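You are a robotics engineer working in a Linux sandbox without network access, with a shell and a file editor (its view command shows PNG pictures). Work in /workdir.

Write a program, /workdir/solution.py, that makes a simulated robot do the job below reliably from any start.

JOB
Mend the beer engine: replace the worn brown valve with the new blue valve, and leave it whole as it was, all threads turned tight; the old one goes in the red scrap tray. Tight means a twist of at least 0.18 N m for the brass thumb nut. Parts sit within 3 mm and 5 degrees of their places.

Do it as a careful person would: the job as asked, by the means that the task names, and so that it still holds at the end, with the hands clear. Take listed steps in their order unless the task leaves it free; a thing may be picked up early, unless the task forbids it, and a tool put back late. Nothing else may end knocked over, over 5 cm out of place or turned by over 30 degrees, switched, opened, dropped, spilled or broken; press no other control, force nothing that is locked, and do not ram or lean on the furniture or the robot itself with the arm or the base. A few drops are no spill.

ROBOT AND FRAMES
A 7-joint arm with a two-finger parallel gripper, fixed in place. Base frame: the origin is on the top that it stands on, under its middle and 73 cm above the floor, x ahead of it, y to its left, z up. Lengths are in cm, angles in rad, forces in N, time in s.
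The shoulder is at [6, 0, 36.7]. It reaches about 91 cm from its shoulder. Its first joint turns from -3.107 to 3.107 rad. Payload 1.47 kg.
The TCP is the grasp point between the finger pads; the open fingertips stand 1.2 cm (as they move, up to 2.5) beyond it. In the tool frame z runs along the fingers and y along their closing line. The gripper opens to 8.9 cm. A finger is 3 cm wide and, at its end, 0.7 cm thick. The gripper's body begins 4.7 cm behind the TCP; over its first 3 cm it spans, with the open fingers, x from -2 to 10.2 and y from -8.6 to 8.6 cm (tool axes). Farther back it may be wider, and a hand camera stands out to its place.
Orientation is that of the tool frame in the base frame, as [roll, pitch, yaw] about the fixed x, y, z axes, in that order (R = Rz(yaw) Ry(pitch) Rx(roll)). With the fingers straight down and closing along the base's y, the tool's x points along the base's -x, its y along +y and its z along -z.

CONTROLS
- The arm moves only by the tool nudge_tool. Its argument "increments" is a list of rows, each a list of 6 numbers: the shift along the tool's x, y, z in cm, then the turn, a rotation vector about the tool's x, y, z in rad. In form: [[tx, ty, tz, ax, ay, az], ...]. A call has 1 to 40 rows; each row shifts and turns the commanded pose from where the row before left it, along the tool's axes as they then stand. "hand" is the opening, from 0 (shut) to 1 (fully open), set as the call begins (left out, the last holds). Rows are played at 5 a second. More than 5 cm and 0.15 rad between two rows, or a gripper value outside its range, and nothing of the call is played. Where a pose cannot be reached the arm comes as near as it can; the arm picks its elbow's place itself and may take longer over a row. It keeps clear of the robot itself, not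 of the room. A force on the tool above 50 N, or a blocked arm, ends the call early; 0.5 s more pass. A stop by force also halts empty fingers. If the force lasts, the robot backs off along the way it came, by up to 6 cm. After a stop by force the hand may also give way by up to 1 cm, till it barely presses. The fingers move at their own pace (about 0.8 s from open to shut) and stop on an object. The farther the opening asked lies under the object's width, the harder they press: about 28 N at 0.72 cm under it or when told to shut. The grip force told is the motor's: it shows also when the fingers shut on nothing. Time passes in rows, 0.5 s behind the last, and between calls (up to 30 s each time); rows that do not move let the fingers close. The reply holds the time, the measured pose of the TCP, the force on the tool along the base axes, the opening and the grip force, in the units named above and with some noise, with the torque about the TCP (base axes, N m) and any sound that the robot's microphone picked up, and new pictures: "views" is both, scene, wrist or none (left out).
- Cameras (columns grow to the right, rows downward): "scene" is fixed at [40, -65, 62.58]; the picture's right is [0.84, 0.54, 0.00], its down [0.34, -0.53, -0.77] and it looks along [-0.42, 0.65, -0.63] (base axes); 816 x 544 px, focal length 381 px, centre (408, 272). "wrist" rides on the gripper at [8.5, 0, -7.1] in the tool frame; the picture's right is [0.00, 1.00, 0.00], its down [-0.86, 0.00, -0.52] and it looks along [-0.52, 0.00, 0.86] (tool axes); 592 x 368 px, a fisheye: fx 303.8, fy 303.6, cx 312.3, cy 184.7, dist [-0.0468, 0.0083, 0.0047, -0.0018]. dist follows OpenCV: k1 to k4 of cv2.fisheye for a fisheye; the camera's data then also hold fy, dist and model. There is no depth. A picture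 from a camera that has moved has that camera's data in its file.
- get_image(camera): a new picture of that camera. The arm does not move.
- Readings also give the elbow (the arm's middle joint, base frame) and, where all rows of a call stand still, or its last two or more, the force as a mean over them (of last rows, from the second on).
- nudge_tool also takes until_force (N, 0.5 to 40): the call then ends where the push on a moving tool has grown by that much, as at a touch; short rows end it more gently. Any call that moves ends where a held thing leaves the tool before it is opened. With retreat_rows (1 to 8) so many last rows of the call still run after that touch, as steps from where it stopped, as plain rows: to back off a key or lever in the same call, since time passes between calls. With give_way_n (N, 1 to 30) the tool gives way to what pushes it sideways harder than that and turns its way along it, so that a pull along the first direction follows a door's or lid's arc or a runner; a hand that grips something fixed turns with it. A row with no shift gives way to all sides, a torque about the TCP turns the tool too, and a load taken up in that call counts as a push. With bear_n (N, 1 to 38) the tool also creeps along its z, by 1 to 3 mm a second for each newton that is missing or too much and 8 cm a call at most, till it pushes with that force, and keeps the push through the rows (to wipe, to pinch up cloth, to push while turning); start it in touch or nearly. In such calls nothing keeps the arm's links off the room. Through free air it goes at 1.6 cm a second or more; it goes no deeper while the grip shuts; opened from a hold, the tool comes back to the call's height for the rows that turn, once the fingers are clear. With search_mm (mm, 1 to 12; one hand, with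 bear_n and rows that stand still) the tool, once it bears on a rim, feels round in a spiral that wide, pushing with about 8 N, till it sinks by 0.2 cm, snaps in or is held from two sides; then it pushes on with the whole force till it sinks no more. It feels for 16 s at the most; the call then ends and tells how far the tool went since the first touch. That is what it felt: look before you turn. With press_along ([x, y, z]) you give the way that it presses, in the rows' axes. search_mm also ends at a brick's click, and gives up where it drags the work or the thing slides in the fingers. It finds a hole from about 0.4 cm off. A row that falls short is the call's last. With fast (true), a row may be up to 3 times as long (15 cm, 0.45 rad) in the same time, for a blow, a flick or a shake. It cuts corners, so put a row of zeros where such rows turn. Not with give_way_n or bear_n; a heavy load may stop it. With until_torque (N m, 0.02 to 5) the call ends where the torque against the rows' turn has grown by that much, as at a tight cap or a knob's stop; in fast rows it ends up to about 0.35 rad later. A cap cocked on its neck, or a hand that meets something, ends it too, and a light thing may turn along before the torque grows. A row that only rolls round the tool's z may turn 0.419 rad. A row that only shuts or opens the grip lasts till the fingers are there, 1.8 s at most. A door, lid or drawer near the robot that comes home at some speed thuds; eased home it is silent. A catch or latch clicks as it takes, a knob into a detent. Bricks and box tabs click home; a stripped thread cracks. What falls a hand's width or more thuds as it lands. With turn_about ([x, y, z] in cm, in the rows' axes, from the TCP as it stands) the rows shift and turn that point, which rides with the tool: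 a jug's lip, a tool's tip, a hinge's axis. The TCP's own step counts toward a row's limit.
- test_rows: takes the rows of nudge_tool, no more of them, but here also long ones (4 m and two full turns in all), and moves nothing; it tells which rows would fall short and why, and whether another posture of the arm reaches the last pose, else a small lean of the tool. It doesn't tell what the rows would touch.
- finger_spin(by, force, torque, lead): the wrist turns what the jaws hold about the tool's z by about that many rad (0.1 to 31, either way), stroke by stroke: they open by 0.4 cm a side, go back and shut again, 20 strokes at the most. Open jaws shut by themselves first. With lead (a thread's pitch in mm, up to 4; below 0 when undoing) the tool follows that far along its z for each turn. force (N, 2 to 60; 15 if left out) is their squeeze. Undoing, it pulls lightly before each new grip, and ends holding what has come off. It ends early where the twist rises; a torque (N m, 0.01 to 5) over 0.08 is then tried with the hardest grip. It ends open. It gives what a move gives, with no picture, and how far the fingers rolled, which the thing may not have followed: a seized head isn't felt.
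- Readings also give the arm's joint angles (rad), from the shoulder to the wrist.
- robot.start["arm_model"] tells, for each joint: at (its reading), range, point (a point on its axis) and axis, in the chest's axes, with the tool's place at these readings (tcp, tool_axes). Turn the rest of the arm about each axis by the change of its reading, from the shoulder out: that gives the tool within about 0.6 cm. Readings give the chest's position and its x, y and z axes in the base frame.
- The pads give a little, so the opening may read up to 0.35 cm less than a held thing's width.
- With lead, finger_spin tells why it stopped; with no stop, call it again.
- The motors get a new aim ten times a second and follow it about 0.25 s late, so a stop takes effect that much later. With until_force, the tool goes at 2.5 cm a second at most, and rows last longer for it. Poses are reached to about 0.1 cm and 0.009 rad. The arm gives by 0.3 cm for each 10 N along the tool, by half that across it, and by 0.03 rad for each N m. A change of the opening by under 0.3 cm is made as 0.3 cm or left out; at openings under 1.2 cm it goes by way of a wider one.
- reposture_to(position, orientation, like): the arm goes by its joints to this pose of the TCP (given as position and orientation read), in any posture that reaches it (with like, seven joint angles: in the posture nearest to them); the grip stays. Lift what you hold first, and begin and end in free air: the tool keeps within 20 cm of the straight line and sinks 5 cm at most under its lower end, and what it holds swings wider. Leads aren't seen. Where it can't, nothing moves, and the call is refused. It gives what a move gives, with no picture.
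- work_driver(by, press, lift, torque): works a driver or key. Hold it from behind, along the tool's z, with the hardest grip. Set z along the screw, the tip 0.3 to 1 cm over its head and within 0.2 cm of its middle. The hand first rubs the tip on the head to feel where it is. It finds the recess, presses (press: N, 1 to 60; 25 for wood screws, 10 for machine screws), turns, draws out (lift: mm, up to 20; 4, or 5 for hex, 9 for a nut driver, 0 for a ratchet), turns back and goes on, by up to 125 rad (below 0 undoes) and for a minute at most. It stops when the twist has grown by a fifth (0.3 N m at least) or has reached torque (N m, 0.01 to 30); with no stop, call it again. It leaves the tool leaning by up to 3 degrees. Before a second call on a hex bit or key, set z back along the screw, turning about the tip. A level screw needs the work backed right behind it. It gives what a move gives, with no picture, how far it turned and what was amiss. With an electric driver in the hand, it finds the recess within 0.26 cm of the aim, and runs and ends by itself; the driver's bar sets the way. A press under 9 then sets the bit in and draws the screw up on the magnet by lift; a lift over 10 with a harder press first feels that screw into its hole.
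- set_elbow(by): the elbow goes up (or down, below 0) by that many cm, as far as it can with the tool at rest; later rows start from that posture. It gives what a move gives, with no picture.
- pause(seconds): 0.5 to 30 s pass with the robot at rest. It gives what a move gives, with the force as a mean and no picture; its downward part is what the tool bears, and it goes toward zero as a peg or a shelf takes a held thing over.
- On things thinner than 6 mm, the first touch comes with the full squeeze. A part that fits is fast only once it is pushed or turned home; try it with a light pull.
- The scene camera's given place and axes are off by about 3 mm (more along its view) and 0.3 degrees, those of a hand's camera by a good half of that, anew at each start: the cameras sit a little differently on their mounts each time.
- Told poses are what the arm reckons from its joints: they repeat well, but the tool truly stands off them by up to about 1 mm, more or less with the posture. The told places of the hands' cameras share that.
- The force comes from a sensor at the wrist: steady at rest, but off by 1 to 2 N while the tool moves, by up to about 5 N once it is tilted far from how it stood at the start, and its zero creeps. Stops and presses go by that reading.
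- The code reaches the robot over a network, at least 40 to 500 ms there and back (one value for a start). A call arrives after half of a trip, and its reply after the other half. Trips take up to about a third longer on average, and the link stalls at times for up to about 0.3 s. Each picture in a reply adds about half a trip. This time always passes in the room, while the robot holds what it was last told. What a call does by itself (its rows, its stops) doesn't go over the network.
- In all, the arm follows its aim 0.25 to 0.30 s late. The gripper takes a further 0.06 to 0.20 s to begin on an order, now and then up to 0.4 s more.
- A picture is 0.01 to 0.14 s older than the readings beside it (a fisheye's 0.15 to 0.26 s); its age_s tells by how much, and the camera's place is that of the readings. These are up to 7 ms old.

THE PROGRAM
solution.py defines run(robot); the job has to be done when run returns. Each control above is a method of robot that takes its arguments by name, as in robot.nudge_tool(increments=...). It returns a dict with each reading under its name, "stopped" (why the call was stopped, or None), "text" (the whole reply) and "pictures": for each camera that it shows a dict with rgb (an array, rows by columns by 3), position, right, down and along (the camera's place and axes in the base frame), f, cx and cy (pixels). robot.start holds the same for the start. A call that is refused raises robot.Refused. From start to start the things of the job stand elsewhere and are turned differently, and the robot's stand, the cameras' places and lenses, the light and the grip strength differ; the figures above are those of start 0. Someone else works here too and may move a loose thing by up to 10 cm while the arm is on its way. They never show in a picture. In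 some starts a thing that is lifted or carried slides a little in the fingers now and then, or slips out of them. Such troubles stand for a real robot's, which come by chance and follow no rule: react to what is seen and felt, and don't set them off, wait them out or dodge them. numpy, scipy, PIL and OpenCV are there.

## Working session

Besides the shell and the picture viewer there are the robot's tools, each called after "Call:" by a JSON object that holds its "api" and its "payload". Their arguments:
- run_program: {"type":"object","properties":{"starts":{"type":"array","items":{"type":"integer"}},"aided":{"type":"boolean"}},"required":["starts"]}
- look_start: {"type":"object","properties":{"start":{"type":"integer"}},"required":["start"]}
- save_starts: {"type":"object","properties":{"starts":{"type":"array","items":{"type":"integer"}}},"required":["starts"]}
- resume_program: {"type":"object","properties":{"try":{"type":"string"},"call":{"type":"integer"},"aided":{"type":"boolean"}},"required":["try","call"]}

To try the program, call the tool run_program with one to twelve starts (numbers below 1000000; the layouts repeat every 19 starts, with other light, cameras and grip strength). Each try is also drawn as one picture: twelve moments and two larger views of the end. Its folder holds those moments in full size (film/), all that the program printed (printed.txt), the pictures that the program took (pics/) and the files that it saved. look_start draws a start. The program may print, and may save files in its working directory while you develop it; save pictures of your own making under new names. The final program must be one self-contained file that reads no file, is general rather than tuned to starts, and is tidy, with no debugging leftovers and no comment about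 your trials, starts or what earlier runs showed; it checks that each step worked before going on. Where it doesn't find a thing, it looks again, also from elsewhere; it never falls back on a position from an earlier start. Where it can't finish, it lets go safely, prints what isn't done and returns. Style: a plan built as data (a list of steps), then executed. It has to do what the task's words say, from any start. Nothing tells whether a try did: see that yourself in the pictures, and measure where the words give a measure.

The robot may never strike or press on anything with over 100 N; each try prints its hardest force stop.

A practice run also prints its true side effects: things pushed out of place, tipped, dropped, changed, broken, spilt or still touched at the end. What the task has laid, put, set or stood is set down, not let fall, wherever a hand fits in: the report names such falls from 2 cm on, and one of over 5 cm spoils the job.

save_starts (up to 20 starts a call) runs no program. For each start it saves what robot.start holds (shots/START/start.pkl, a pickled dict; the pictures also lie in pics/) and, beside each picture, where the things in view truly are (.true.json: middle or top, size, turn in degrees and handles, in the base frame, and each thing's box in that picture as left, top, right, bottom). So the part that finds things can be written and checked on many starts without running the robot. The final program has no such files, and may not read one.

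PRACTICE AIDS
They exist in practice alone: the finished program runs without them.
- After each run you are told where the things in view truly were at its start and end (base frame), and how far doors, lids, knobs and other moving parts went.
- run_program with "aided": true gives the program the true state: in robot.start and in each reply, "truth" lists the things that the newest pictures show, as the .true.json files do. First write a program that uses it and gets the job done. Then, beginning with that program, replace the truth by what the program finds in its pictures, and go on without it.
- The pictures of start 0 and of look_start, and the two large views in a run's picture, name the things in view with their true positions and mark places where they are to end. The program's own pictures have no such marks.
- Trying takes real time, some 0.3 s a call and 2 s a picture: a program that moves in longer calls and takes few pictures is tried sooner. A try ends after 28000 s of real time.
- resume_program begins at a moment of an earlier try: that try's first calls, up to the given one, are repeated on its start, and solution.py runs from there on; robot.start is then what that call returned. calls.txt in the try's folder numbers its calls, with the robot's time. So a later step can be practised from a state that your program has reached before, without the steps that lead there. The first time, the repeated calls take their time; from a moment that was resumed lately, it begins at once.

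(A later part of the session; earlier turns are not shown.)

```bash
cd /workdir && cat src/job.py
```

```text
# ---------------------------------------------------------------- the job

SEEN = 0.42                     # a likeness above this counts as the thing
FAINT = 0.33                    # one above this does if nothing better turns up
GONE = 0.25                     # one under this means that it is not where it should be
TIGHT = 0.28                    # N m to which the nuts are done up
STROKE = 2.3                    # a nut is turned from this far on one side of outward to as far on the other
EASED = 3.5                     # with this opening the fingers turn round a nut and clear the gland
STACK = ("near nut", "far nut", "top plate", "piston", "barrel")    # in the order in which they come off
YAWS = np.arange(-18, 18) * np.pi / 18
LEANS = sorted(np.r_[np.arange(-11, 7) / 10, 0.65], key=abs)        # at which the hand still clears the bench
PROBES = [np.zeros(3)] + [radius * heading(2 * np.pi * k / count)
                          for radius, count in ((0.08, 6), (0.16, 12), (0.25, 16)) for k in range(count)]


def tip_toward(pose, yaw):
    """How far a thing's top is tipped toward a heading."""
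    axis = axes_of(pose)[:, 2]
    return float(np.arctan2(axis @ heading(yaw), axis[2]))


def way_down(kind, upright, tip):
    """(lean of the tool, tip of the part) for putting down, as near to standing as the hand can, a part that was
    picked up at a tip and that would stand with the tool at a lean of `upright`."""
    for new_tip in (0.0, kind.on_side, -kind.on_side, tip):
        lean = wrap(upright + new_tip)
        if min(LEANS) - 0.1 < lean < max(LEANS) + 0.1:
            break
    return float(np.clip(lean, min(LEANS), max(LEANS))), new_tip


def grip_place(kind, pose, yaw, lean):
    """Where the TCP is in a grip that keeps the fingers off the ground, as the part lies and once it is put down."""
    def least(angle):
        return 0.15 + 1.5 * abs(np.sin(angle)) + (fingertips(kind.width) - PAD_MIDDLE) * np.cos(angle)

    tip = tip_toward(pose, yaw)
    next_lean, next_tip = way_down(kind, lean - tip, tip)
    usual = kind.grip - PAD_MIDDLE
    pads = placed(UP * (min(usual, kind.height - 0.6) if next_tip else max(usual, least(next_lean))), pose)
    pads[2] = max(pads[2], placed(shape(kind), pose)[:, 2].min() + least(lean))
    return pads - PAD_MIDDLE * tool_axes(yaw, lean)[:, 2]


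def grip_lines(kind):
    """The lines along which jaws can shut on a part, in its own axes: (middle, direction, width, spare depth)."""
    for radius, low, high in kind.body:
        count = int((high - low) / 2) + 1
        for z in low + (np.arange(count) + 0.5) * (high - low) / count:
            yield from ((z * UP, way, 2 * radius, 0.6) for way in heading(YAWS))
        if high < FULL_OPENING:
            yield from ((high / 2 * UP, way, high, radius - 0.3) for way in (UP, -UP))
    if kind.slab:
        _, y, z = kind.slab
        for x, side in product((-3, 0, 3), (1, -1)):
            yield np.array([x, 0, z / 2]), np.array([0, side, 0]), 2 * y, 0.9


def any_grips(kind, pose, points):
    """(cost, place, axes, the kind with that grip's widths) for grips from any slant, coming in along the tool."""
    own = placed(shape(kind), pose)
    points = points[np.linalg.norm(points - middle(kind, pose), axis=1) < 28]
    for centre, way, width, depth in grip_lines(kind):
        centre, y = placed(centre, pose), axes_of(pose) @ way
        z = unit(y[2] * y - UP)
        taken = replace(kind, width=width, opening=min(width + 1.3, FULL_OPENING),
                        squeeze=max(width - kind.width + kind.squeeze, 0))
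        blocks = hand_blocks(taken.opening)
        for lean, back, aside in product(np.arange(-7, 8) / 10, np.arange(0, depth + 0.01, 0.3), (0, -0.7, 0.7)):
            axes = np.column_stack([np.cross(y, z), y, z]) @ turn([0, lean, 0])
            place = centre + axes @ [aside, 0, 1.0 - back - fingertips(width)]
            grounded = place[2] - hang(axes, blocks) < own[:, 2].min() + 0.1
            if axes[2, 2] > -0.75 or grounded or not within_reach(place, axes):
                continue
            local = (own - place) @ axes
            if gap_to(local[(np.abs(local[:, 1]) > width / 2 + 0.15) | (local[:, 2] < -3.8)], blocks) > 0.2:
                gap = gap_to((points - place) @ axes, blocks)
                slant, lever = np.arccos(min(-axes[2, 2], 1)), apart(centre, middle(kind, pose))
                cost = (0.6 * slant + 0.3 * back / depth + 0.3 * abs(aside) + 0.04 * lever
                        - min(gap, 1.2) - 2 * min(gap, 0) - (taken.opening - width))
                if gap > -0.5:
                    yield cost, place, axes, taken


@dataclass
class Hold:
    """A thing in the hand."""
    thing: Thing
    kind: Kind                  # with the widths of this grip
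    foot: np.ndarray            # in the tool's axes
    axes: np.ndarray            # in the tool's axes
    lean: float                 # of the tool when the thing is upright, or when it lies as it lay if `tip` is None
    tip: float = None           # of the thing as it was picked up
    seen: np.ndarray = None     # where the picture put the foot when it was last known
    balked: bool = False        # whether it has met something on being put down

    @property
    def block(self):
        """The block that it fills, with a margin beyond it for sliding."""
        x, y, z = (shape(self.kind) @ self.axes.T + self.foot).T
        return x.min(), x.max(), np.abs(y).max(), z.max() + 1.0

    @property
    def further_slide(self):
        """How far a tall thing may slide beyond that margin."""
        return max(min(self.kind.height / 4, 2.0) - 1.0, 0.0)

    def yaw_for(self, pose):
        return bearing(axes_of(pose) @ self.axes[0])


class Job:
    def __init__(self, robot):
        self.robot, self.arm = robot, Arm(robot)
        self.frame = self.bench = self.hold = None
        self.views, self.things, self.homes = [], {}, {}
        self.rebuilding = self.jolted = False

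    # ---- getting about

    def obstacles(self, *but):
        others = [placed(shape(thing.kind), thing.pose) for thing in self.things.values()
                  if thing.pose is not None and thing not in but]
        return np.concatenate([self.bench.fixtures] + others)

    def cross(self, place, yaw, lean, opening):
        """Takes the empty hand up and across to over a place. False if that is beyond the arm."""
        arm, points = self.arm, self.obstacles()
        blocks = hand_blocks(max(arm.width, opening or 0))
        path = path_through([arm.station(), arm.station(place, yaw, lean)], 1.0)
        z = max(place[2], 19.0, *(headroom(points, *pose, blocks, 1.4) for pose in path))
        self.rise(z)
        arm.untwist()
        options = {} if opening is None else {"hand": opening / FULL_OPENING}
        arrived = arm.go_round(at_height(place, z), yaw, lean, **options)
        self.expect(not arm.reading["stopped"], "the hand meets something on its way")
        return arrived

    def travel(self, place, yaw, lean=0.0, opening=None):
        """Like `cross`; if the arm cannot lean on the way, it goes upright and leans once it is there."""
        if not self.cross(place, yaw, lean, opening):
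            self.cross(place, yaw, 0.0, opening)
            self.expect(self.cross(place, yaw, lean, opening), "the arm cannot get across")

    def carry(self, place, yaw, lean=0.0):
        """Takes the held thing over a place, never below it, keeping it low and well inside the bench's edge."""
        arm, points = self.arm, self.obstacles() + self.hold.further_slide * UP
        blocks = hand_blocks(arm.width) + [self.hold.block]

        def laid_out(stations):
            path = [(arm.aim, arm.aim_axes)] + path_through([station * [1, 1, 0, 1, 1] for station in stations], 1.0)
            least = np.array([max(headroom(points, *pose, blocks, 1.0),
                                  19.0 * (apart(wrist_at(*pose), SHOULDER) < 22.5)) for pose in path])
            least[0], least[-1] = max(least[0], arm.aim[2]), max(least[-1], place[2])
            rows = np.arange(len(path))
            heights = (least - 2.0 * np.maximum(np.abs(rows - rows[:, None]) - 1, 0)).max(1)
            fall, edge = heights - blocks[-1][3], self.bench.edge_from(np.array([point for point, _ in path]))
            cost = np.sum(1 + (fall / 3) ** 2 + 2 * np.maximum(6 + 1.2 * fall - edge, 0))
            return cost, [(at_height(point, z), axes) for (point, axes), z in zip(path, heights)]

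        order = 1 if apart(arm.aim, self.frame) < apart(place, self.frame) else -1
        ways = [placed(np.array(way), self.frame) for x in (-14, -7, 0, 7, 14) for y in (-11, -8, -5, 5, 8, 11)
                for way in ([(x, y, 0)], [(0, y, 0), (x, y, 0)][::order])[:2 if x else 1]]
        slants = {(round(arm.yaw, 2), round(arm.lean, 2)), (round(wrap(yaw), 2), round(lean, 2))}
        detours = [[arm.station(corner, *slant) for corner in way] for way in ways for slant in slants
                   if all(within_reach(corner, tool_axes(*slant)) for corner in way)]
        path = min((laid_out([arm.station(), *via, arm.station(place, yaw, lean)]) for via in [[]] + detours),
                   key=lambda way: way[0])[1]
        note('carry', len(path), np.array([p[2] - self.hold.foot[2] for p, _ in path[::3]]))  #D
        self.rise(path[0][0][2])
        arrived = arm.follow(path[1:])
        self.check_hold()
        return arrived

    def expect(self, went_well, complaint):
        self.check_hold()
        if not went_well:
            raise Trouble(complaint)

    def rise(self, z):
        if self.arm.aim[2] < z - 0.1:
            self.expect(self.arm.to_height(z, 1.5 if self.hold else 3.0), "the arm cannot rise")
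        self.expect(self.arm.level(), "the hand cannot be set level")

    def sink(self, z):
        """Down through what should be free air; False if something is in the way."""
        return self.arm.to_height(z, 1.0, until_force=4)

    def view_from(self, place, yaw):
        if self.bench:
            self.travel(place, yaw, opening=FULL_OPENING)
            place = at_height(place, max(place[2], headroom(self.obstacles(), place, tool_axes(yaw),
                                                            hand_blocks(FULL_OPENING), 1.4)))
        self.expect(self.arm.go_round(place, yaw, rest=2), "the arm cannot get to a viewpoint")
        return self.arm.look()

    # ---- finding the engine and its surroundings

    def find_engine(self):
        arm = self.arm
        self.rise(34.0)
        start, views = arm.aim, [View(picture) for picture in self.robot.start["pictures"].values()]
        for swing in (None, -2.4, -1.2, 0.0, 1.2, 2.4):
            if swing is not None:
                views.append(self.view_from(start, outward(start) + swing))
            for place, _ in engine_guesses(views, SHOULDER, 62):
                facing = np.clip(wrap(bearing(start - place) - outward(start)), -WRIST_SWING, WRIST_SWING)
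                views.append(self.view_from(start, outward(start) + facing))
                if self.sight_nuts(views[-1], place, 0.3):
                    return
        raise Trouble("the engine is not to be seen")

    def sight_nuts(self, view, near, least):
        """Sets the engine's frame from a view if that shows two nuts the right way apart near a place."""
        place, yaw = engine_guesses([view], near, 12, 1)[0]
        nuts = [locate(view, NUT, pose_at(place + side * ROD_X * heading(yaw), NUT.home), 1.0) for side in (-1, 1)]
        note('sight', place, yaw, [(n[0][:2], n[1]) for n in nuts])  #D
        if min(score for _, score in nuts) < least or abs(apart(nuts[0][0], nuts[1][0]) - 2 * ROD_X) > 0.5:
            return False
        self.set_frame(nuts[0][0], nuts[1][0])
        return True

    def set_frame(self, one, other):
        near, far = sorted((one[:2], other[:2]), key=lambda place: apart(place, SHOULDER))
        self.frame = pose_at((near + far) / 2, 0, bearing(far - near))
        self.homes = {"near nut": near, "far nut": far}

    def measure_engine(self):
        """Looks at the nuts from all round, which tells both where they are and how the camera sits."""
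        arm = self.arm
        self.view_from(at_height(self.frame, arm.aim[2]), self.frame[3])
        arm.untwist()
        if not self.sight_nuts(self.view_from(at_height(self.frame, 27), self.frame[3]), self.frame, SEEN):
            raise Trouble("the engine is not where it was seen")
        centre, straight = at_height(self.frame, 0), outward(self.frame)
        close = [self.view_from(centre + 18.5 * UP, straight + swing) for swing in (2.2, 1.1, 0.0, -1.1, -2.2)]
        self.rise(32.0)
        self.views = [self.view_from(centre + 32 * UP, self.frame[3] + swing) for swing in (-np.pi / 2, np.pi / 2, 0.0)]
        for _ in range(2):
            arm.mount, nuts = calibrate(close, self.views, list(self.homes.values()))
            self.set_frame(*nuts)
        self.views += close
        note('mount', arm.mount, 'frame', self.frame)  #D

    def survey_bench(self):
        self.things = {name: Thing(name, kind, pose_at(self.homes.get(name, self.frame), kind.home, self.frame[3]))
                       for name, kind in (("near nut", NUT), ("far nut", NUT), ("top plate", PLATE), ("piston", PISTON),
                                          ("barrel", BARREL), ("old valve", OLD_VALVE))}
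        along = heading(self.frame[3])
        beyond = min(26.0, 62 - apart(self.frame, SHOULDER))
        self.views.append(self.view_from(at_height(self.frame, 32) + beyond * along, self.frame[3]))
        self.bench = Bench(self.frame, self.views)
        for name, kind in (("new valve", NEW_VALVE), ("tray", TRAY)):
            self.things[name] = Thing(name, kind)
            self.seek(self.things[name], self.frame, 45, self.views)
        note('leaflet', self.bench.leaflet, [(t.name, t.pose) for t in self.things.values()][-2:])  #D

    def viewpoints(self, near):
        """(place, yaw) of the hand for looking at a place from several sides, and then at the bench round it."""
        x, y, _ = self.bench.local(at_height(near, 0))
        for ahead, swing in ((4, 0.0), (0, 1.7), (0, -1.7), (18, 0.0), (-12, 0.0), (18, 1.7), (-12, -1.7)):
            place = placed(np.array([x + ahead, np.clip(y, -6, 6), 27.0]), self.frame)
            reach = apart(place, SHOULDER)
            place += heading(outward(place)) * (np.clip(reach, 25, 62) - reach)
            yield place, outward(place) + swing

    def seek(self, thing, near, half, views=()):
        """Finds a coloured thing that stands on the bench: in the views at hand, else in new ones from all round."""
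        def best_of(some):
            return max(((pose, score) for view in some for pose, score in sightings(view, thing.kind, near, half)
                        if not self.bench.behind_leaflet(self.bench.local(pose[:3]))),
                       key=lambda sighting: sighting[1], default=(None, 0.0))

        thing.pose, thing.last, (pose, score) = None, near, best_of(views)
< truncated lines 276-732 >
...e] = nut.pose[:2].copy()
        for stroke in range(14):
            arm.jaws(EASED)
            arm.roll(arm.swing_to(-STROKE), rest=2)
            if not self.grip(NUT):
                raise Trouble(f"the {name} cannot be gripped")
            if stroke == 0:
                arm.roll(0.6, step=0.1)
            lift = PITCH * STROKE / np.pi
            arm.roll(arm.swing_to(STROKE), lift)
            nut.pose[2] += lift
            note('stroke', stroke, arm.twist, arm.place, arm.width, truth(name, nut.pose))  #D
            if nut.pose[2] > NUT_RESTS - 0.05 and not self.thread_holds(nut):
                self.draw_out()
                return self.park()
        raise Trouble(f"the {name} does not come off")

    def thread_holds(self, nut):
        """Pulls lightly at the gripped nut. If it comes along, it is in the hand from then on."""
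        arm, aim, z = self.arm, self.arm.aim[2], self.arm.place[2]
        holds = not arm.to_height(aim + 0.5, 0.06, rest=2, until_force=5)
        note('tug', holds, arm.place[2] - z, arm.force)  #D
        if holds:
            arm.to_height(aim)
        else:
            nut.pose[2] = min(nut.pose[2], NUT_RESTS + 0.06) + arm.place[2] - z
            self.register(nut)
        return holds

    def remove(self, name):
        if self.at_home(self.things[name]):
            self.pick_up(self.things[name])
            self.park()

    def scrap(self, name):
        valve, tray = self.things[name], self.things["tray"]
        self.seek(tray, tray.pose, 14)
        if self.scrapped(valve):
            return
        self.fetch(valve)
        self.set_down(*self.choose_tray_spot())
        self.seek(tray, tray.pose, 14)
        if not self.scrapped(valve):
            valve.pose, valve.last = None, valve.pose
            raise Trouble(f"the {name} is not in the tray")

    # ---- putting together

    def fetch(self, thing):
        """Picks a part up with the tool upright, moving it to where that can be done first."""
        self.rebuilding = True
        for _ in range(3):
            self.pick_up(thing)
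            if abs(self.hold.lean) < 0.05:
                return
            self.park()
        raise Trouble(f"the {thing.name} cannot be taken upright")

    def bring_over(self, place, z, yaw):
        axes = tool_axes(yaw)
        self.expect(self.carry(self.tool_for(place, z + 1.5, axes), yaw), "the arm cannot get over the engine")
        self.arm.settle(self.arm.aim, axes, 0.06)
        self.track_hold()

    def enter(self, place, rim, through, yaw, force):
        """Lowers the held part from over `rim` until its foot is under `through`, trying all round where it catches."""
        arm, axes = self.arm, tool_axes(yaw)
        for probe in PROBES:
            above = self.tool_for(at_height(place, 0) + probe, rim + 0.25, axes)
            if arm.aim[2] > above[2] + 0.5:
                arm.line(at_height(above, arm.aim[2]))
                self.sink(above[2])
            arm.to_height(above[2])
            arm.settle(above, axes)
            miss = self.held_pose()[:2] - place[:2]  #D
            arm.to_height(self.tool_for(place, through - 0.25, axes)[2], 0.1, until_force=force)
            self.check_hold()
            note('enter', self.hold.thing.name, probe[:2], miss, self.held_pose(), arm.force, arm.reading['stopped'] is not None, truth(self.hold.thing.name, self.held_pose()))  #D
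            if self.held_pose()[2] >= through:
                self.track_hold()
            foot = self.held_pose()[2]
            if foot < through:
                return
            if foot < rim - 0.7:
                rim = foot + 0.1
        raise Trouble(f"the {self.hold.thing.name} does not go in")

    def seat(self, force):
        """Lowers the entered part until it stands, and checks that it is home."""
        arm, kind = self.arm, self.hold.thing.kind
        for _ in range(3):
            home = arm.place[2] - self.held_pose()[2] + kind.home
            if arm.aim[2] < home + 0.5 or arm.to_height(home + 0.4, 0.5, until_force=force):
                arm.to_height(home - 0.1 - 0.04 * force, 0.1, until_force=force)
            self.check_hold()
            note('seat', self.held_pose(), arm.force, truth(self.hold.thing.name, self.held_pose()))  #D
            if abs(self.held_pose()[2] - kind.home) > 0.15:
                self.track_hold()
            if self.held_pose()[2] < kind.home + 0.2:
                return
            force = min(2 * force, 35)
        raise Trouble(f"the {self.hold.thing.name} does not go home")

    def release_in_engine(self):
        self.arm.to_height(self.arm.place[2] + 0.02)
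        self.let_go(pose_at(self.held_pose(), self.hold.thing.kind.home, self.frame[3]))

    def inspect(self, thing):
        """Looks whether a part that was let go sits in the middle of the engine."""
        self.arm.follow([], 2)
        pose, score = locate(self.arm.look(), thing.kind, thing.pose, 0.6)
        note('seated', thing.name, pose - self.frame, score, truth(thing.name, pose))  #D
        if score > SEEN and apart(pose, self.frame) > 0.3:
            raise Trouble(f"the {thing.name} does not sit right")
        if score > SEEN:
            thing.pose = pose

    def build_on(self, name, fit):
        """The pose of a part that should be in its seat by now; if it has been knocked out, it is fitted again."""
        thing = self.things[name]
        if self.at_home(thing):
            view = self.view_from(at_height(self.frame, 0), self.frame[3])
            note('still', name, locate(view, thing.kind, thing.pose, 0.4), truth(name, thing.pose))  #D
            if locate(view, thing.kind, thing.pose, 0.4)[1] < GONE:
                self.search(thing)
        if not self.at_home(thing):
            self.put_in_order()
            fit(name)
        return thing.pose

    def fit_valve(self, name):
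        arm, valve, yaw = self.arm, self.things[name], self.engine_yaw(NEW_VALVE)
        if self.at_home(valve):
            self.search(valve)
        if self.at_home(valve):
            self.travel(at_height(self.frame, 9.0), yaw)
            self.expect(self.sink(9.0), "the fingers cannot get to the valve")
            valve.pose = pose_at(self.frame, NEW_VALVE.home)
        else:
            self.fetch(valve)
            self.bring_over(self.frame, 2.9, yaw)
            self.enter(self.frame, 2.9, 2.7, yaw, 6)
            arm.to_height(arm.aim[2] - 2.2, 0.1, until_force=22)
            self.check_hold()
            note('pushed', self.held_pose(), arm.force, arm.reading['stopped'] is not None, truth(name, self.held_pose()))  #D
            self.release_in_engine()
        self.press_home(valve)
        self.inspect(valve)
        self.jolted = False

    def press_home(self, valve):
        """Presses on the valve with the shut fingers, then feels how high it stands."""
        arm, top = self.arm, NEW_VALVE.home + NEW_VALVE.height + fingertips(0.0)
        arm.jaws(0.0)
        for force in (34, 40, 40):
            arm.to_height(top - 2.0, 0.1, until_force=force)
            arm.to_height(arm.place[2] + 0.7, rest=1)
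            arm.to_height(top - 0.6, 0.05, until_force=3)
            proud = arm.place[2] - top
            note('pressed', force, proud, arm.force, truth(valve.name, valve.pose))  #D
            self.rise(top + 1.5)
            if abs(proud) < 0.2:
                return arm.jaws(NEW_VALVE.opening)
        raise Trouble(f"the {valve.name} does not go home")

    def fit_barrel(self, name):
        if self.jolted and not self.at_home(self.things[name]):
            self.fit_valve("new valve")
        self.fetch(self.things[name])
        self.bring_over(self.frame, 4.4, self.frame[3])
        self.enter(self.frame, 2.9, 2.42, self.frame[3], 6)
        self.seat(4)
        self.release_in_engine()
        self.inspect(self.things[name])

    def fit_piston(self, name):
        barrel = self.build_on("barrel", self.fit_barrel)
        self.fetch(self.things[name])
        self.bring_over(barrel, PLATE.home, self.frame[3])
        self.enter(barrel, PLATE.home, PLATE.home - 2.4, self.frame[3], 3)
        self.seat(5)
        self.release_in_engine()
        self.inspect(self.things[name])

    def fit_plate(self, name):
        piston, top = self.build_on("piston", self.fit_piston), PISTON.home + PISTON.height
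        self.fetch(self.things[name])
        self.bring_over(piston, top, self.frame[3])
        self.enter(piston, top, top - 0.8, self.frame[3], 4)
        self.enter(self.frame, ROD_TOP, PLATE.home + 0.6, self.frame[3], 4)
        self.seat(6)
        self.release_in_engine()
        self.inspect(self.things[name])

    def run_on(self, name):
        """Sets a nut on its rod and turns it down to just short of the plate, which it would tilt on its own."""
        arm, nut, rod = self.arm, self.things[name], self.homes[name]
        if self.at_home(nut) and nut.pose[2] <= NUT_RESTS:
            self.reach_for(nut)
            self.regrip(nut)
        else:
            yaw = outward(rod) + STROKE
            self.fetch(nut)
            self.bring_over(rod, ROD_TOP, yaw)
            self.enter(rod, ROD_TOP, NUT_RESTS + 0.4, yaw, 4)
            arm.to_height(self.tool_for(rod, NUT_RESTS - 0.4, arm.aim_axes)[2], 0.06, until_force=3)
            self.check_hold()
            note('rests', self.held_pose(), arm.force, truth(name, self.held_pose()))  #D
            nut.pose, self.hold = pose_at(rod, NUT_RESTS), None
        for stroke in range(8):
            if stroke:
                self.regrip(nut)
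            angle = arm.swing_to(-STROKE)
            drop = -angle * PITCH / (2 * np.pi)
            nut.pose[2] -= drop
            turned = arm.roll(angle, -drop, 0.3, until_torque=0.12)
            note('on', stroke, turned, arm.force, arm.twist, arm.place, truth(name, nut.pose))  #D
            if stroke == 2 and not self.thread_holds(nut):
                raise Trouble(f"the {name} does not take the thread")
            if not turned or nut.pose[2] < NUT.home + 0.05:
                break
        arm.jaws(NUT.opening)
        nut.pose[2] = NUT.home
        self.rise(NUT_TOP + 4.5)

    def wind_back(self, nut):
        """Opens the fingers round a nut and turns them to where a stroke begins."""
        arm = self.arm
        arm.jaws(EASED)
        arm.roll(arm.swing_to(STROKE))
        arm.settle(grip_place(NUT, nut.pose, 0.0, 0.0), play=0.06)

    def regrip(self, nut):
        self.wind_back(nut)
        if not self.grip(NUT):
            raise Trouble(f"the {nut.name} cannot be gripped")

    def twist_at_rest(self):
        readings = []
        for _ in range(5):
            self.arm.follow([], 1)
            readings.append(self.arm.twist)
        return float(np.mean(readings))

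    def tighten(self, name):
        """Turns a nut on in small steps until it has withstood the wanted twist in five of them."""
        arm, nut, twists = self.arm, self.things[name], [0.0] * 5
        self.reach_for(nut)
        for _ in range(3):
            self.wind_back(nut)
            slack = self.twist_at_rest()
            arm.jaws(0.0)
            arm.roll(-1.5 * STROKE, step=0.08, until_torque=0.12)
            while arm.swing_to(-STROKE) < 0 and twists[-5] < TIGHT:
                arm.roll(-0.04, rest=1)
                twists = sorted(twists + [arm.twist - slack])
                note('tight', arm.twist - slack, bearing(arm.axes[:, 0]), arm.width, truth(name, nut.pose))  #D
            if twists[-5] > TIGHT - 0.04:
                break
        arm.jaws(NUT.opening)
        self.rise(NUT_TOP + 4.5)
        note('firm', name, twists[-5], len(twists))  #D
        if twists[-5] < TIGHT - 0.07:
            raise Trouble(f"the {name} does not come tight")

    def withdraw(self):
        self.rise(28.0)

    # ---- mishaps

    def free_hand(self):
        """Puts down what is held, or lets go of what is gripped."""
        self.check_hold()
        if self.hold:
            self.draw_out()
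            self.park()
        elif self.arm.reading["grasp_force"] > 5:
            self.arm.jaws(self.arm.width + 1.0)

    def put_in_order(self):
        """Frees the hand, finds what is lost, and stands on the bench whatever has fallen over or onto the engine."""
        self.free_hand()
        for thing in sorted(self.things.values(), key=lambda each: each.kind is not TRAY):
            if thing.pose is None and thing.kind is TRAY:
                self.seek(thing, thing.last, 25)
            elif thing.pose is None:
                self.search(thing)
            for passes_left in range(5, -1, -1):
                if self.on_bench(thing) or self.at_home(thing) or self.scrapped(thing):
                    break
                if not passes_left:
                    raise Trouble(f"the {thing.name} cannot be stood up")
                self.pick_up(thing)
                self.park()

    def do(self, action, *names):
        """Carries out a step of the plan; after a mishap puts things in order and takes the step up again."""
        for tries_left in range(4, -1, -1):
            try:
                self.put_in_order()
                return getattr(self, action)(*names)
            except Trouble as trouble:
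                note('TROUBLE', trouble); self.arm.look(); self.robot.get_image(camera='scene')  #D
                if not tries_left:
                    raise
                print(f"Trying again: {trouble}.")

    def lower_load(self):
        """Lets go of what is still held, on whatever lies under it."""
        if self.hold and not self.sink(-1.0) and self.arm.reading["stopped"]:
            self.let_go(self.held_pose())

    def give_up(self):
        for action in (self.free_hand, self.lower_load, self.withdraw):
            with suppress(Trouble, self.robot.Refused):
                action()


PLAN = [
    ("find_engine",),
    ("measure_engine",),
    ("survey_bench",),
    ("unscrew", "near nut"),
    ("unscrew", "far nut"),
    ("remove", "top plate"),
    ("remove", "piston"),
    ("remove", "barrel"),
    ("scrap", "old valve"),
    ("fit_valve", "new valve"),
    ("fit_barrel", "barrel"),
    ("fit_piston", "piston"),
    ("fit_plate", "top plate"),
    ("run_on", "far nut"),
    ("run_on", "near nut"),
    ("tighten", "near nut"),
    ("tighten", "far nut"),
    ("tighten", "near nut"),
    ("withdraw",),
]


def run(robot):
    robot = Logged(robot)  #D
    job = Job(robot)
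    first = load_state(job)  #D
    for index, step in enumerate(PLAN):
        if index < first: continue  #D
        save_state(job, index)  #D
        note('==', index, *step)  #D
        try:
            job.do(*step)
        except (Trouble, robot.Refused) as trouble:
            note('GIVE UP', trouble)  #D
            job.give_up()
            print(f"Stopped: {trouble}. Not done:", "; ".join(" ".join(step) for step in PLAN[index:]))
            return
    print("The beer engine is mended.")
```

```bash
cd /workdir && sed -n 270,520p src/job.py
```

```text
        def best_of(some):
            return max(((pose, score) for view in some for pose, score in sightings(view, thing.kind, near, half)
                        if not self.bench.behind_leaflet(self.bench.local(pose[:3]))),
                       key=lambda sighting: sighting[1], default=(None, 0.0))

        thing.pose, thing.last, (pose, score) = None, near, best_of(views)
        for viewpoint in self.viewpoints(near):
            if score > 0.62:
                break
            pose, score = max((pose, score), best_of([self.view_from(*viewpoint)]), key=lambda sighting: sighting[1])
        note('seek', thing.name, pose, score)  #D
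        if score < 0.52:
            raise Trouble(f"the {thing.name} is not to be seen standing on the bench")
        thing.pose = pose

    def resting_places(self, thing, near, half):
        """Places near a point on which a part may have come to rest: the bench, the engine, or its own seat."""
        kind, plate = thing.kind, self.things["top plate"].pose
        places = lattice(near, half, 0.25 if kind.paint else 0.5, 0.3).reshape(-1, 3)
        places = places[~self.bench.behind_leaflet(self.bench.local(places))]
        for pose, z in [(self.frame, BLOCK_TOP)] + [(plate, PLATE.slab[2])] * (plate is not None):
            over = (np.abs((places - pose[:3]) @ axes_of(pose))[:, :2] < [6.0, 3.1]).all(1) & (places[:, 2] == 0.3)
            places = np.concatenate([places, places[over] + (pose[2] + z - 0.3) * UP])
        seats = [at_height(home, z) for home in (self.homes.values() if kind is NUT else [self.frame])
                 for z in np.arange(kind.home, kind.free, 0.4) if apart(home, near) < half + 1]
        return np.array([*places, *seats]).reshape(-1, 3)

    def credit(self, thing, pose):
        """How far a match is to be believed: less if it runs into something, or is upside down and so hides detail."""
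        kind = thing.kind
        alike = [other for other in self.things.values()
                 if other.pose is not None and {kind, other.kind} <= {NUT, OLD_VALVE}]
        if any(np.linalg.norm(middle(other.kind, other.pose) - middle(kind, pose)) < 1.6 + self.at_home(other)
               for other in alike):
            return 0.0
        others, own = (self.obstacles() - pose[:3]) @ axes_of(pose), placed(shape(kind), pose)
        clashes = within(kind, others, 0.5).any() and not self.at_home(thing, pose)
        sunk = np.clip((self.bench.ground(own) - own[:, 2]).max() - 0.2, 0, 0.4)
        return (0.7 if clashes else 1.0 - 0.75 * sunk) * (0.9 if axes_of(pose)[2, 2] < -0.9 else 1.0)

    def make_out(self, thing, views, near, half):
        """(likeness, pose), best first, for a lost part near a place."""
        kind, places = thing.kind, self.resting_places(thing, near, half)
        if kind.paint:
            around = disc_points(0.7, 1.0) + places[:, None]
            places = places[sum(painted(view, kind.paint[0], around).mean(1) > 0.25 for view in views) >= 2]
        found = fallen_poses(views, kind, places, lambda pose: self.credit(thing, pose)) if len(places) else []
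        return sorted(found, key=lambda each: -each[0])

    def search(self, thing):
        """Finds a part however it lies: from high up, first near where it was last. Each find is checked from close."""
        kind, views, checked, finds = thing.kind, [], [], []
        thing.pose, thing.last = None, thing.last if thing.pose is None else thing.pose
        viewpoints = list(self.viewpoints(thing.last))
        for some, half, enough in ((viewpoints[:3], 14, SEEN), (viewpoints[3:], 30, FAINT)):
            views += [self.view_from(*viewpoint) for viewpoint in some]
            for score, pose in self.make_out(thing, views, thing.last, half):
                centre = middle(kind, pose)
                if score < FAINT or len(checked) >= len(views) or any(apart(centre, other) < 2 for other in checked):
                    continue
                note('guess', thing.name, score, pose, truth(thing.name, centre))  #D
                checked.append(centre)
                finds += self.make_out(thing, self.views_round(kind, centre), centre, 1.5)[:1]
                note('checked', finds[-1:], finds and truth(thing.name, middle(kind, finds[-1][1])))  #D
                if finds and finds[-1][0] > SEEN:
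                    break
            score, pose = max(finds, key=lambda find: find[0], default=(0, None))
            if score > enough:
                thing.pose = self.squared(thing, pose)
                return
        raise Trouble(f"the {thing.name} is not to be found")

    def views_round(self, kind, centre):
        reach = apart(centre, SHOULDER)
        place = centre + heading(outward(centre)) * (np.clip(reach, 25, 64) - reach) + (7 + 1.2 * kind.size) * UP
        return [self.view_from(place, outward(place) + swing) for swing in (-2.1, 0.0, 2.1)]

    def squared(self, thing, pose):
        """A pose that is as good as upright made exactly so, and put on the bench or its seat if it is that near."""
        kind = thing.kind
        if np.hypot(*pose[4:]) * kind.size > 0.45:
            return pose
        levels = [0.0] if not self.at_home(thing, pose) else [NUT_RESTS if kind is NUT else kind.home]
        z = next((level for level in levels if abs(level - pose[2]) < 0.33), pose[2])
        return pose_at(middle(kind, pose), z, pose[3])

    def home_of(self, thing):
        return self.homes.get(thing.name, self.frame)

    def at_home(self, thing, pose=None):
        """Whether a thing is on or in its own seat of the engine."""
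        pose = thing.pose if pose is None else pose
        return stands(pose) and pose[2] > 1.0 and apart(pose, self.home_of(thing)) < 0.6

    def scrapped(self, thing):
        tray = self.things["tray"]
        x, y, z = (middle(thing.kind, thing.pose) - tray.pose[:3]) @ axes_of(tray.pose)
        return thing.kind is OLD_VALVE and abs(x) < TRAY.slab[0] - 1 and abs(y) < TRAY.slab[1] - 1 and z < 2.2

    @staticmethod
    def on_bench(thing):
        return not (thing.pose[2] or thing.pose[4:].any())

    # ---- choosing grips and places

    def engine_yaw(self, kind):
        """Along the tie rods; for a valve a little off, so that the camera sees past the rod."""
        return self.frame[3] + 0.24 * (kind in VALVES)

    def best_grip(self, kind, pose, points, yaws, leans=(0.0,), room=0.8, limit=np.inf):
        """(cost, yaw, lean) of the grip with most room and least turn and lean; if none costs under `limit`, that."""
        best = (limit, 0.0, 0.0)
        for lean in leans:
            for yaw in yaws:
                tip = tip_toward(pose, yaw)
                next_lean, next_tip = way_down(kind, lean - tip, tip)
                cost = (2 * abs(wrap(yaw - self.frame[3])) + sum(40 * abs(a) + 20 * a * a for a in (lean, next_lean))
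                        + 8 * bool(lean) + 200 * abs(next_tip) + 200 * abs(wrap(lean - tip + next_tip - next_lean)))
                if cost >= best[0]:
                    continue
                place, axes, blocks = self.hand_at(kind, pose, yaw, lean)
                gap = clearance(points, place, axes, blocks) if within_reach(place, axes) else 0.0
                cost += 4 * max(2.0 - gap, 0) ** 2
                if gap > room and cost < best[0] and self.arm.can_lean(place, axes):
                    best = (cost, yaw, lean)
        return best

    def usual_grip(self, kind, pose, points, room, limit=np.inf):
        """Like `best_grip`, of all those with level jaws from which the part can be stood up."""
        axis = axes_of(pose)[:, 2]
        if kind.slab:
            yaws = pose[3] + np.array([0, np.pi])
        else:
            yaws = self.frame[3] + YAWS if abs(axis[2]) > 0.97 else bearing(axis) + np.array([0, np.pi])
        return self.best_grip(kind, pose, points, yaws, LEANS, room, limit)

    def choose_grip(self, thing):
        """(yaw, lean) of the hand for a part, or None if there is no room. A barrel may be stood on either end."""
        kind, poses = thing.kind, [thing.pose]
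        if self.at_home(thing):
            return self.engine_yaw(kind), 0.0
        if is_patch(kind, thing.pose):
            poses.append(pose_of(placed(kind.height * UP, thing.pose), axes_of(thing.pose) * [1, -1, -1]))
        grips = [self.usual_grip(kind, pose, self.obstacles(thing), 0.3) for pose in poses]
        cost, yaw, lean = min(grips)
        note('grip', thing.name, cost, wrap(yaw - outward(thing.pose)), lean)  #D
        thing.pose = poses[grips.index(min(grips))]
        return (yaw, lean) if cost < np.inf else None

    def choose_any_grip(self, thing):
        """(run-up, place, axes, kind) of the best grip in reach that is unlike those that have failed."""
        shunned, grips = list(thing.failed), any_grips(thing.kind, thing.pose, self.obstacles(thing))
        for _, place, axes, kind in sorted(grips, key=lambda grip: grip[0]):
            if any(np.linalg.norm(place - grip[0]) < 1.5 and np.abs(axes - grip[1]).max() < 0.2 for grip in shunned):
                continue
            run_up = place + axes[:, 2] * max(18 - place[2], 5) / axes[2, 2]
            if self.arm.can_reach(run_up, place, axes):
                note('any', thing.name, _, 'w', kind.width, 'down', axes[2], self.bench.local(place), len(shunned))  #D
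                return run_up, place, axes, kind
            shunned.append((place, axes))
            if len(shunned) > 40:
                break
        raise Trouble(f"there is no room to grip the {thing.name}")

    @staticmethod
    def hand_at(kind, pose, yaw, lean=0.0):
        return grip_place(kind, pose, yaw, lean), tool_axes(yaw, lean), hand_blocks(kind.opening)

    def choose_parking(self, thing, lean=0.0):
        """A pose on the bench for the held part. Those still in the engine get places too, the bulkiest first."""
        parts = [self.things[name] for name in STACK]
        later = [part for part in parts if part.pose is not None and self.at_home(part) and not self.rebuilding]
        valve, tray = self.things["new valve"], self.things["tray"]
        fixed = np.concatenate([self.bench.fixtures, placed(shape(TRAY), tray.pose)])
        hands = [self.hand_at(kind, pose_at(self.frame, kind.home), self.engine_yaw(kind))
                 for kind in (BARREL, OLD_VALVE)]
        if valve.pose is not None and self.on_bench(valve):
            for pose in (valve.pose, pose_at(tray.pose, TRAY_FLOOR)):
                grip = self.best_grip(NEW_VALVE, pose, fixed, self.frame[3] + YAWS, LEANS, room=0.4)[1:]
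                hands.append(self.hand_at(NEW_VALVE, pose, *grip))
        everyone = sorted(later + [thing], key=lambda part: -part.kind.bulk)
        lane = [self.hand_at(BARREL, pose_at(placed(np.array([0, y, 0]), self.frame), 5.5), self.frame[3])
                for y in (-7, 7) if later]
        for queue, room, ways in ((everyone, 0.8, lane), (everyone, 0.8, []), (everyone, 0.4, []), ([thing], 0.4, [])):
            planned = {}
            for part in queue:
                earlier = STACK[:STACK.index(part.name)] if part in later else ()
                shapes = {name: placed(shape(self.things[name].kind), pose) for name, pose in planned.items()}
                there = [self.obstacles(part, *(self.things[name] for name in earlier))]
                there += [points for name, points in shapes.items() if name in earlier]
                after = [self.hand_at(self.things[name].kind, pose, pose[3]) for name, pose in planned.items()
                         if name not in earlier]
                pose = self.free_pose(part.kind, np.concatenate(there), np.concatenate(there + list(shapes.values())),
                                      hands + ways + after, lean * (part is thing), room)
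                if pose is None:
                    break
                if part is thing:
                    note('park', thing.name, self.bench.local(pose[:3]), wrap(pose[3] - self.frame[3]), len(planned), room)  #D
                    return pose
                planned[part.name] = pose
        raise Trouble(f"there is no room on the bench for the {thing.name}")

    def handy_places(self, kind, taken, reaches=(28, 56)):
        """(cost, place) on bare bench, cheapest first: near the engine, in easy reach, with room, far from the edge."""
        places = placed(lattice([0, 0], 42, 0.7).reshape(-1, 3), self.frame)
        reach = np.linalg.norm(places - SHOULDER, axis=1)
        spare = np.minimum(self.bench.room_at(places), KDTree(taken[:, :2]).query(places[:, :2])[0] - 0.4) - kind.radius
        costs = (0.2 * np.linalg.norm(places - self.frame[:3], axis=1) + 0.7 * np.maximum(reaches[0] - reach, 0)
                 + np.maximum(reach - reaches[1], 0) + 1.5 * np.maximum(3.0 - spare, 0)
                 + 0.06 * kind.size * np.maximum(16 - self.bench.edge_from(places), 0))
        usable = np.flatnonzero((spare > 0.8) & (reach > 24) & (reach < 66))
        return [(costs[k], places[k]) for k in usable[np.argsort(costs[usable])]]

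    def gap_round(self, kind, pose, taken):
        """The room that a part would have all round; none if it would not be on bare bench."""
        own = placed(shape(kind), pose)
        x, y, _ = ((own - pose[:3]) @ tool_axes(pose[3])).T
        gap = clearance(taken, at_height(pose, 0), tool_axes(pose[3]), [(x.min(), x.max(), np.abs(y).max(), 9.0)])
        return gap * (self.bench.room_at(own).min() > 0.8)

    def can_put(self, pose, lean, points, room):
        """Whether the hand gets to where it puts the held part down."""
        axes = tool_axes(self.hold.yaw_for(pose), lean)
        place = self.tool_for(pose, pose[2], axes)
        gap = clearance(points, place, axes, hand_blocks(self.hold.kind.opening)) if within_reach(place, axes) else 0.0
        return gap > room and self.arm.can_lean(place, axes)

    def free_pose(self, kind, there, taken, hands, lean, room):
        """The handiest pose on bare bench with the part off `taken` and out of `hands`, and its grip off `there`."""
        least, best = np.inf, None
        for place_cost, place in self.handy_places(kind, taken, (28 + 8 * abs(lean), 56)):
            if place_cost + 1.0 >= least:
                break
            for turned in sorted(YAWS[::3], key=abs):
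                pose = pose_at(place, 0, self.frame[3] + turned)
                gap = self.gap_round(kind, pose, taken) if place_cost + 2 * abs(turned) < least else 0
                cost = place_cost + self.best_grip(kind, pose, there, [pose[3]], room=room)[0] if gap else np.inf
                if cost >= least:
                    continue
                gap = min(gap, *(clearance(placed(shape(kind), pose), *hand) for hand in hands))
                cost += 2 * max(2.5 - gap, 0)
                if gap > room + 0.4 and cost < least and (not lean or self.can_put(pose, lean, there, 1.2 * room)):
                    least, best = cost, pose
        return best

    def choose_laying(self, lean):
        """A pose on the bench for the held part with the tool at a lean, from which a usual grip gets on with it."""
        kind, points = self.hold.thing.kind, self.obstacles()
        places = self.handy_places(kind, points, (34, 54))[::4]
        for room, (_, place), yaw in product((1.0, 0.5), places, self.frame[3] + np.array(sorted(YAWS[::3], key=abs))):
            pose = resting(kind, place, tool_axes(yaw, lean) @ self.hold.axes)
```

```bash
cd /workdir && sed -n 520,740p src/job.py
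```

```text
            pose = resting(kind, place, tool_axes(yaw, lean) @ self.hold.axes)
            limit = 200 * max(np.hypot(*pose[4:]), 1.0)
            if (self.gap_round(kind, pose, points) > 1.5 * room and self.can_put(pose, lean, points, room)
                    and self.usual_grip(kind, pose, points, room, limit)[0] < limit):
                note('lay', self.bench.local(pose[:3]), pose[3:], room)  #D
                return pose
        raise Trouble(f"there is no room on the bench to turn the {self.hold.thing.name} over")

    def choose_tray_spot(self):
        """Where in the tray the hand can set a valve down, and with what lean."""
        tray, points, best = self.things["tray"].pose, self.obstacles(), (np.inf, None, 0.0)
        yaws, leans = tray[3] + np.arange(8) * np.pi / 4, [lean for lean in LEANS if abs(lean) < SLIGHT_LEAN]
        for offset in sorted(lattice([0, 0], 3, 1.0).reshape(-1, 3), key=np.linalg.norm):
            pose, off_middle = pose_at(placed(offset, tray), TRAY_FLOOR), np.linalg.norm(offset)
            limit = best[0] - off_middle
            cost, yaw, lean = self.best_grip(OLD_VALVE, pose, points, yaws, leans, 0.4, limit)
            if cost < limit:
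                best = (cost + off_middle, pose_at(pose, TRAY_FLOOR, yaw), lean)
        if best[1] is None:
            raise Trouble("the hand cannot get into the tray")
        return best[1:]

    # ---- taking hold and letting go

    def close_in(self, thing, yaw, lean):
        """Brings the open fingers round a thing. False if it is not there any more."""
        arm, kind = self.arm, thing.kind
        axes = tool_axes(yaw, lean)
        top = placed(shape(kind), thing.pose)[:, 2].max()
        if self.at_home(thing) and kind in (PLATE, NUT):
            top = max(top, PISTON.home + PISTON.height - 1.0)
        self.travel(at_height(grip_place(kind, thing.pose, yaw, lean), top + 4.0), yaw, lean, kind.opening)
        for z, half in ((top + 4.0, 1.5), (None, 0.5)):
            place = grip_place(kind, thing.pose, yaw, lean)
            place = place if z is None else at_height(place, z)
            over = arm.line(at_height(place, arm.aim[2]), axes)
            if not (over and self.sink(place[2]) and arm.settle(place, axes, 0.05)):
                return False
            if thing.pose[4:].any():
                continue
            pose, score = locate(arm.look(), kind, thing.pose, half)
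            note('see', thing.name, pose, score, 'moved', (pose - thing.pose)[:2], truth(thing.name, pose))  #D
            if score < (SEEN if z and self.on_bench(thing) else GONE):
                return False
            if z or apart(pose, thing.pose) > 0.25:
                thing.pose = pose
                if kind.slab:
                    yaw = pose[3] + np.pi * round((yaw - pose[3]) / np.pi)
                    axes = tool_axes(yaw, lean)
        return arm.settle(grip_place(kind, thing.pose, yaw, lean), axes)

    def reach_for(self, thing):
        for attempt in range(6):
            grip = self.choose_grip(thing)
            if grip is None or (attempt == 3 and not self.at_home(thing)):
                self.pull_clear(thing)
            elif self.close_in(thing, *grip):
                return
            else:
                self.rise(19.0)
                if attempt or not self.at_home(thing):
                    self.search(thing)
        raise Trouble(f"the fingers cannot get round the {thing.name}")

    def pull_clear(self, thing):
        """Takes a part that is hemmed in from whatever slant is open, and lays it down where there is room."""
        arm = self.arm
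        run_up, place, axes, kind = self.choose_any_grip(thing)
        self.travel(run_up, bearing(axes[:, 0]), opening=kind.opening)
        near = place - 4 * axes[:, 2]
        there = (arm.line(run_up, axes) and arm.line(near, axes, 1.0, until_force=6) and arm.settle(near, axes, 0.05)
                 and (arm.line(place, axes, 0.3, until_force=6) or np.linalg.norm(arm.place - place) < 0.4))
        if not (there and self.grip(kind)):
            note('missed', there, arm.width, arm.place - place, truth(thing.name, middle(kind, thing.pose)))  #D
            thing.failed += ((place, axes),)
            arm.jaws(kind.opening)
            arm.line(run_up, axes, 1.5)
            return self.search(thing)
        foot = (thing.pose[:3] - arm.place) @ arm.axes
        self.hold = Hold(thing, kind, foot, arm.axes.T @ axes_of(thing.pose), arm.lean)
        thing.pose, thing.last = None, thing.pose
        blocks, level = hand_blocks(arm.width) + [self.hold.block], tool_axes(arm.yaw, arm.lean)
        out = next((point for point in np.linspace(place, run_up, 12)[1:]
                    if headroom(self.obstacles(), point, level, blocks, 0.5) < point[2]), run_up)
        self.expect(arm.line(out, axes, 0.5, until_force=10), f"the {thing.name} is caught")
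        self.rise(out[2])
        self.park()

    def gripping(self, kind):
        return abs(self.arm.width - kind.width) < 0.3 and self.arm.reading["grasp_force"] > 5

    def grip(self, kind):
        """Shuts the fingers on a thing that is between them."""
        self.arm.jaws(kind.squeeze)
        return self.gripping(kind)

    def register(self, thing):
        """Notes how a thing that has just been gripped lies in the hand."""
        arm = self.arm
        foot = (thing.pose[:3] - arm.place) @ arm.axes * [1, 0, 1]
        tip = tip_toward(thing.pose, arm.yaw)
        upright = round(arm.lean - tip, 2)
        self.hold = Hold(thing, thing.kind, foot, tool_axes(0.0, upright).T, upright, tip)
        thing.pose, thing.last = None, thing.pose
        if abs(tip) < 0.25:
            self.hold.seen = self.foot_seen(0.3)[0]
        note('hold', thing.name, foot, self.hold.lean, 'seen', self.hold.seen, 'w', arm.width, truth_in_hand(thing.name))  #D

    def pick_up(self, thing):
        for attempt in range(3):
            self.reach_for(thing)
            if self.grip(thing.kind):
                self.register(thing)
                return self.draw_out()
            self.arm.jaws(thing.kind.opening)
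            if attempt or not self.at_home(thing):
                self.search(thing)
        raise Trouble(f"the {thing.name} cannot be gripped")

    def draw_out(self):
        """Lifts a held part that is in its seat straight out of it, stopping if it catches."""
        thing, kind = self.hold.thing, self.hold.thing.kind
        for _ in range(3):
            pose = self.held_pose()
            if self.at_home(thing, pose) and pose[2] < kind.free - 0.2:
                drawn = self.arm.to_height(kind.free + self.hold.foot[2], 0.5, until_force=40 if kind in VALVES else 10)
                self.expect(drawn, f"the {thing.name} is caught")
                self.arm.follow([], 1)
                self.track_hold()

    def held_pose(self):
        arm, hold = self.arm, self.hold
        return pose_of(arm.place + arm.axes @ hold.foot, arm.axes @ hold.axes)

    def foot_seen(self, play):
        """Where the picture shows the held thing's foot, in the tool's axes, and its likeness."""
        arm, kind = self.arm, self.hold.thing.kind
        view, pose = arm.look(), self.held_pose()
        shifts = np.arange(-play, 0.3, 0.04)[:, None] * axes_of(pose)[:, 2]
        pose[:3] += shifts[likeness(view, kind, pose, shifts).argmax()]
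        pose = refine([view], kind, pose, [0.1, 0.1, 0.2, 0, 0, 0])
        return (pose[:3] - arm.place) @ arm.axes, float(likeness(view, kind, pose)[0])

    def check_hold(self):
        """A slide in the fingers eases the grip only for a moment; if it stays slack, the thing has gone."""
        if self.hold and not self.gripping(self.hold.kind):
            self.arm.follow([], 3)
            thing = self.hold.thing
            if not self.gripping(self.hold.kind):
                thing.last, self.hold = self.held_pose(), None
                self.jolted |= apart(thing.last, self.frame) < 12
                raise Trouble(f"the {thing.name} slipped out of the fingers")

    def track_hold(self):
        """Looks whether the held thing has slid in the fingers, and allows for it."""
        self.check_hold()
        hold = self.hold
        if hold.seen is None:
            return
        seen, score = self.foot_seen(3.0)
        slid = seen - hold.seen
        note('track', hold.thing.name, 'slid', slid, score, truth_in_hand(hold.thing.name))  #D
        if score > GONE and np.linalg.norm(slid) > 0.1:
            hold.foot, hold.seen = hold.foot + slid * [abs(slid[0]) > 0.08, 0, 1], seen

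    def tool_for(self, place, z, axes):
        """Where the TCP is when the held thing's foot is at a place and height."""
        return at_height(place, z) - axes @ self.hold.foot

    def let_go(self, pose):
        thing = self.hold.thing
        self.arm.jaws(self.hold.kind.opening)
        self.hold, thing.pose = None, pose
        self.rise(max(placed(shape(thing.kind), pose)[:, 2].max() + 4.0, self.arm.aim[2] + 1.0))

    def set_down(self, pose, lean):
        """Puts the held thing on the level surface at a pose. If it meets that too soon twice, it sits askew."""
        arm, hold, yaw = self.arm, self.hold, self.hold.yaw_for(pose)
        thing, axes = hold.thing, tool_axes(yaw, lean)
        over = self.tool_for(pose, pose[2] + 2.0, axes)
        free = self.carry(over, yaw, lean) and self.sink(over[2])
        arm.follow([], 1)
        self.track_hold()
        level = self.tool_for(pose, pose[2], axes)[2]
        free = free and self.sink(level + 0.5) and arm.to_height(level - 1.2, 0.12, until_force=2.5)
        self.check_hold()
        if self.held_pose()[2] > pose[2] + 0.7:
            self.track_hold()
        foot = self.held_pose()
        note('down', thing.name, foot, free, arm.force, truth(thing.name, middle(thing.kind, foot)))  #D
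        if free or foot[2] > pose[2] + (3.0 if hold.balked else 0.7) or apart(foot, pose) > 2.0:
            hold.balked = True
            self.bench.mark(pose)
            raise Trouble(f"the {thing.name} does not come to rest where it should")
        self.let_go(np.r_[foot[:2], pose[2], foot[3], pose[4:]])
        if hold.balked or hold.tip is None or abs(hold.tip) > 0.15:
            self.search(thing)

    def park(self):
        """Stands the held part on the bench; or lays it there, if the hand cannot turn it that far at one go."""
        hold = self.hold
        lean, tip = (hold.lean, None) if hold.tip is None else way_down(hold.kind, hold.lean, hold.tip)
        self.set_down(self.choose_parking(hold.thing, lean) if tip == 0 else self.choose_laying(lean), lean)

    # ---- taking apart

    def unscrew(self, name):
        arm, nut = self.arm, self.things[name]
        if not self.at_home(nut):
            return
        self.reach_for(nut)
        if nut.pose[2] == NUT.home:
            self.homes[name] = nut.pose[:2].copy()
        for stroke in range(14):
            arm.jaws(EASED)
            arm.roll(arm.swing_to(-STROKE), rest=2)
            if not self.grip(NUT):
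                raise Trouble(f"the {name} cannot be gripped")
            if stroke == 0:
                arm.roll(0.6, step=0.1)
            lift = PITCH * STROKE / np.pi
```

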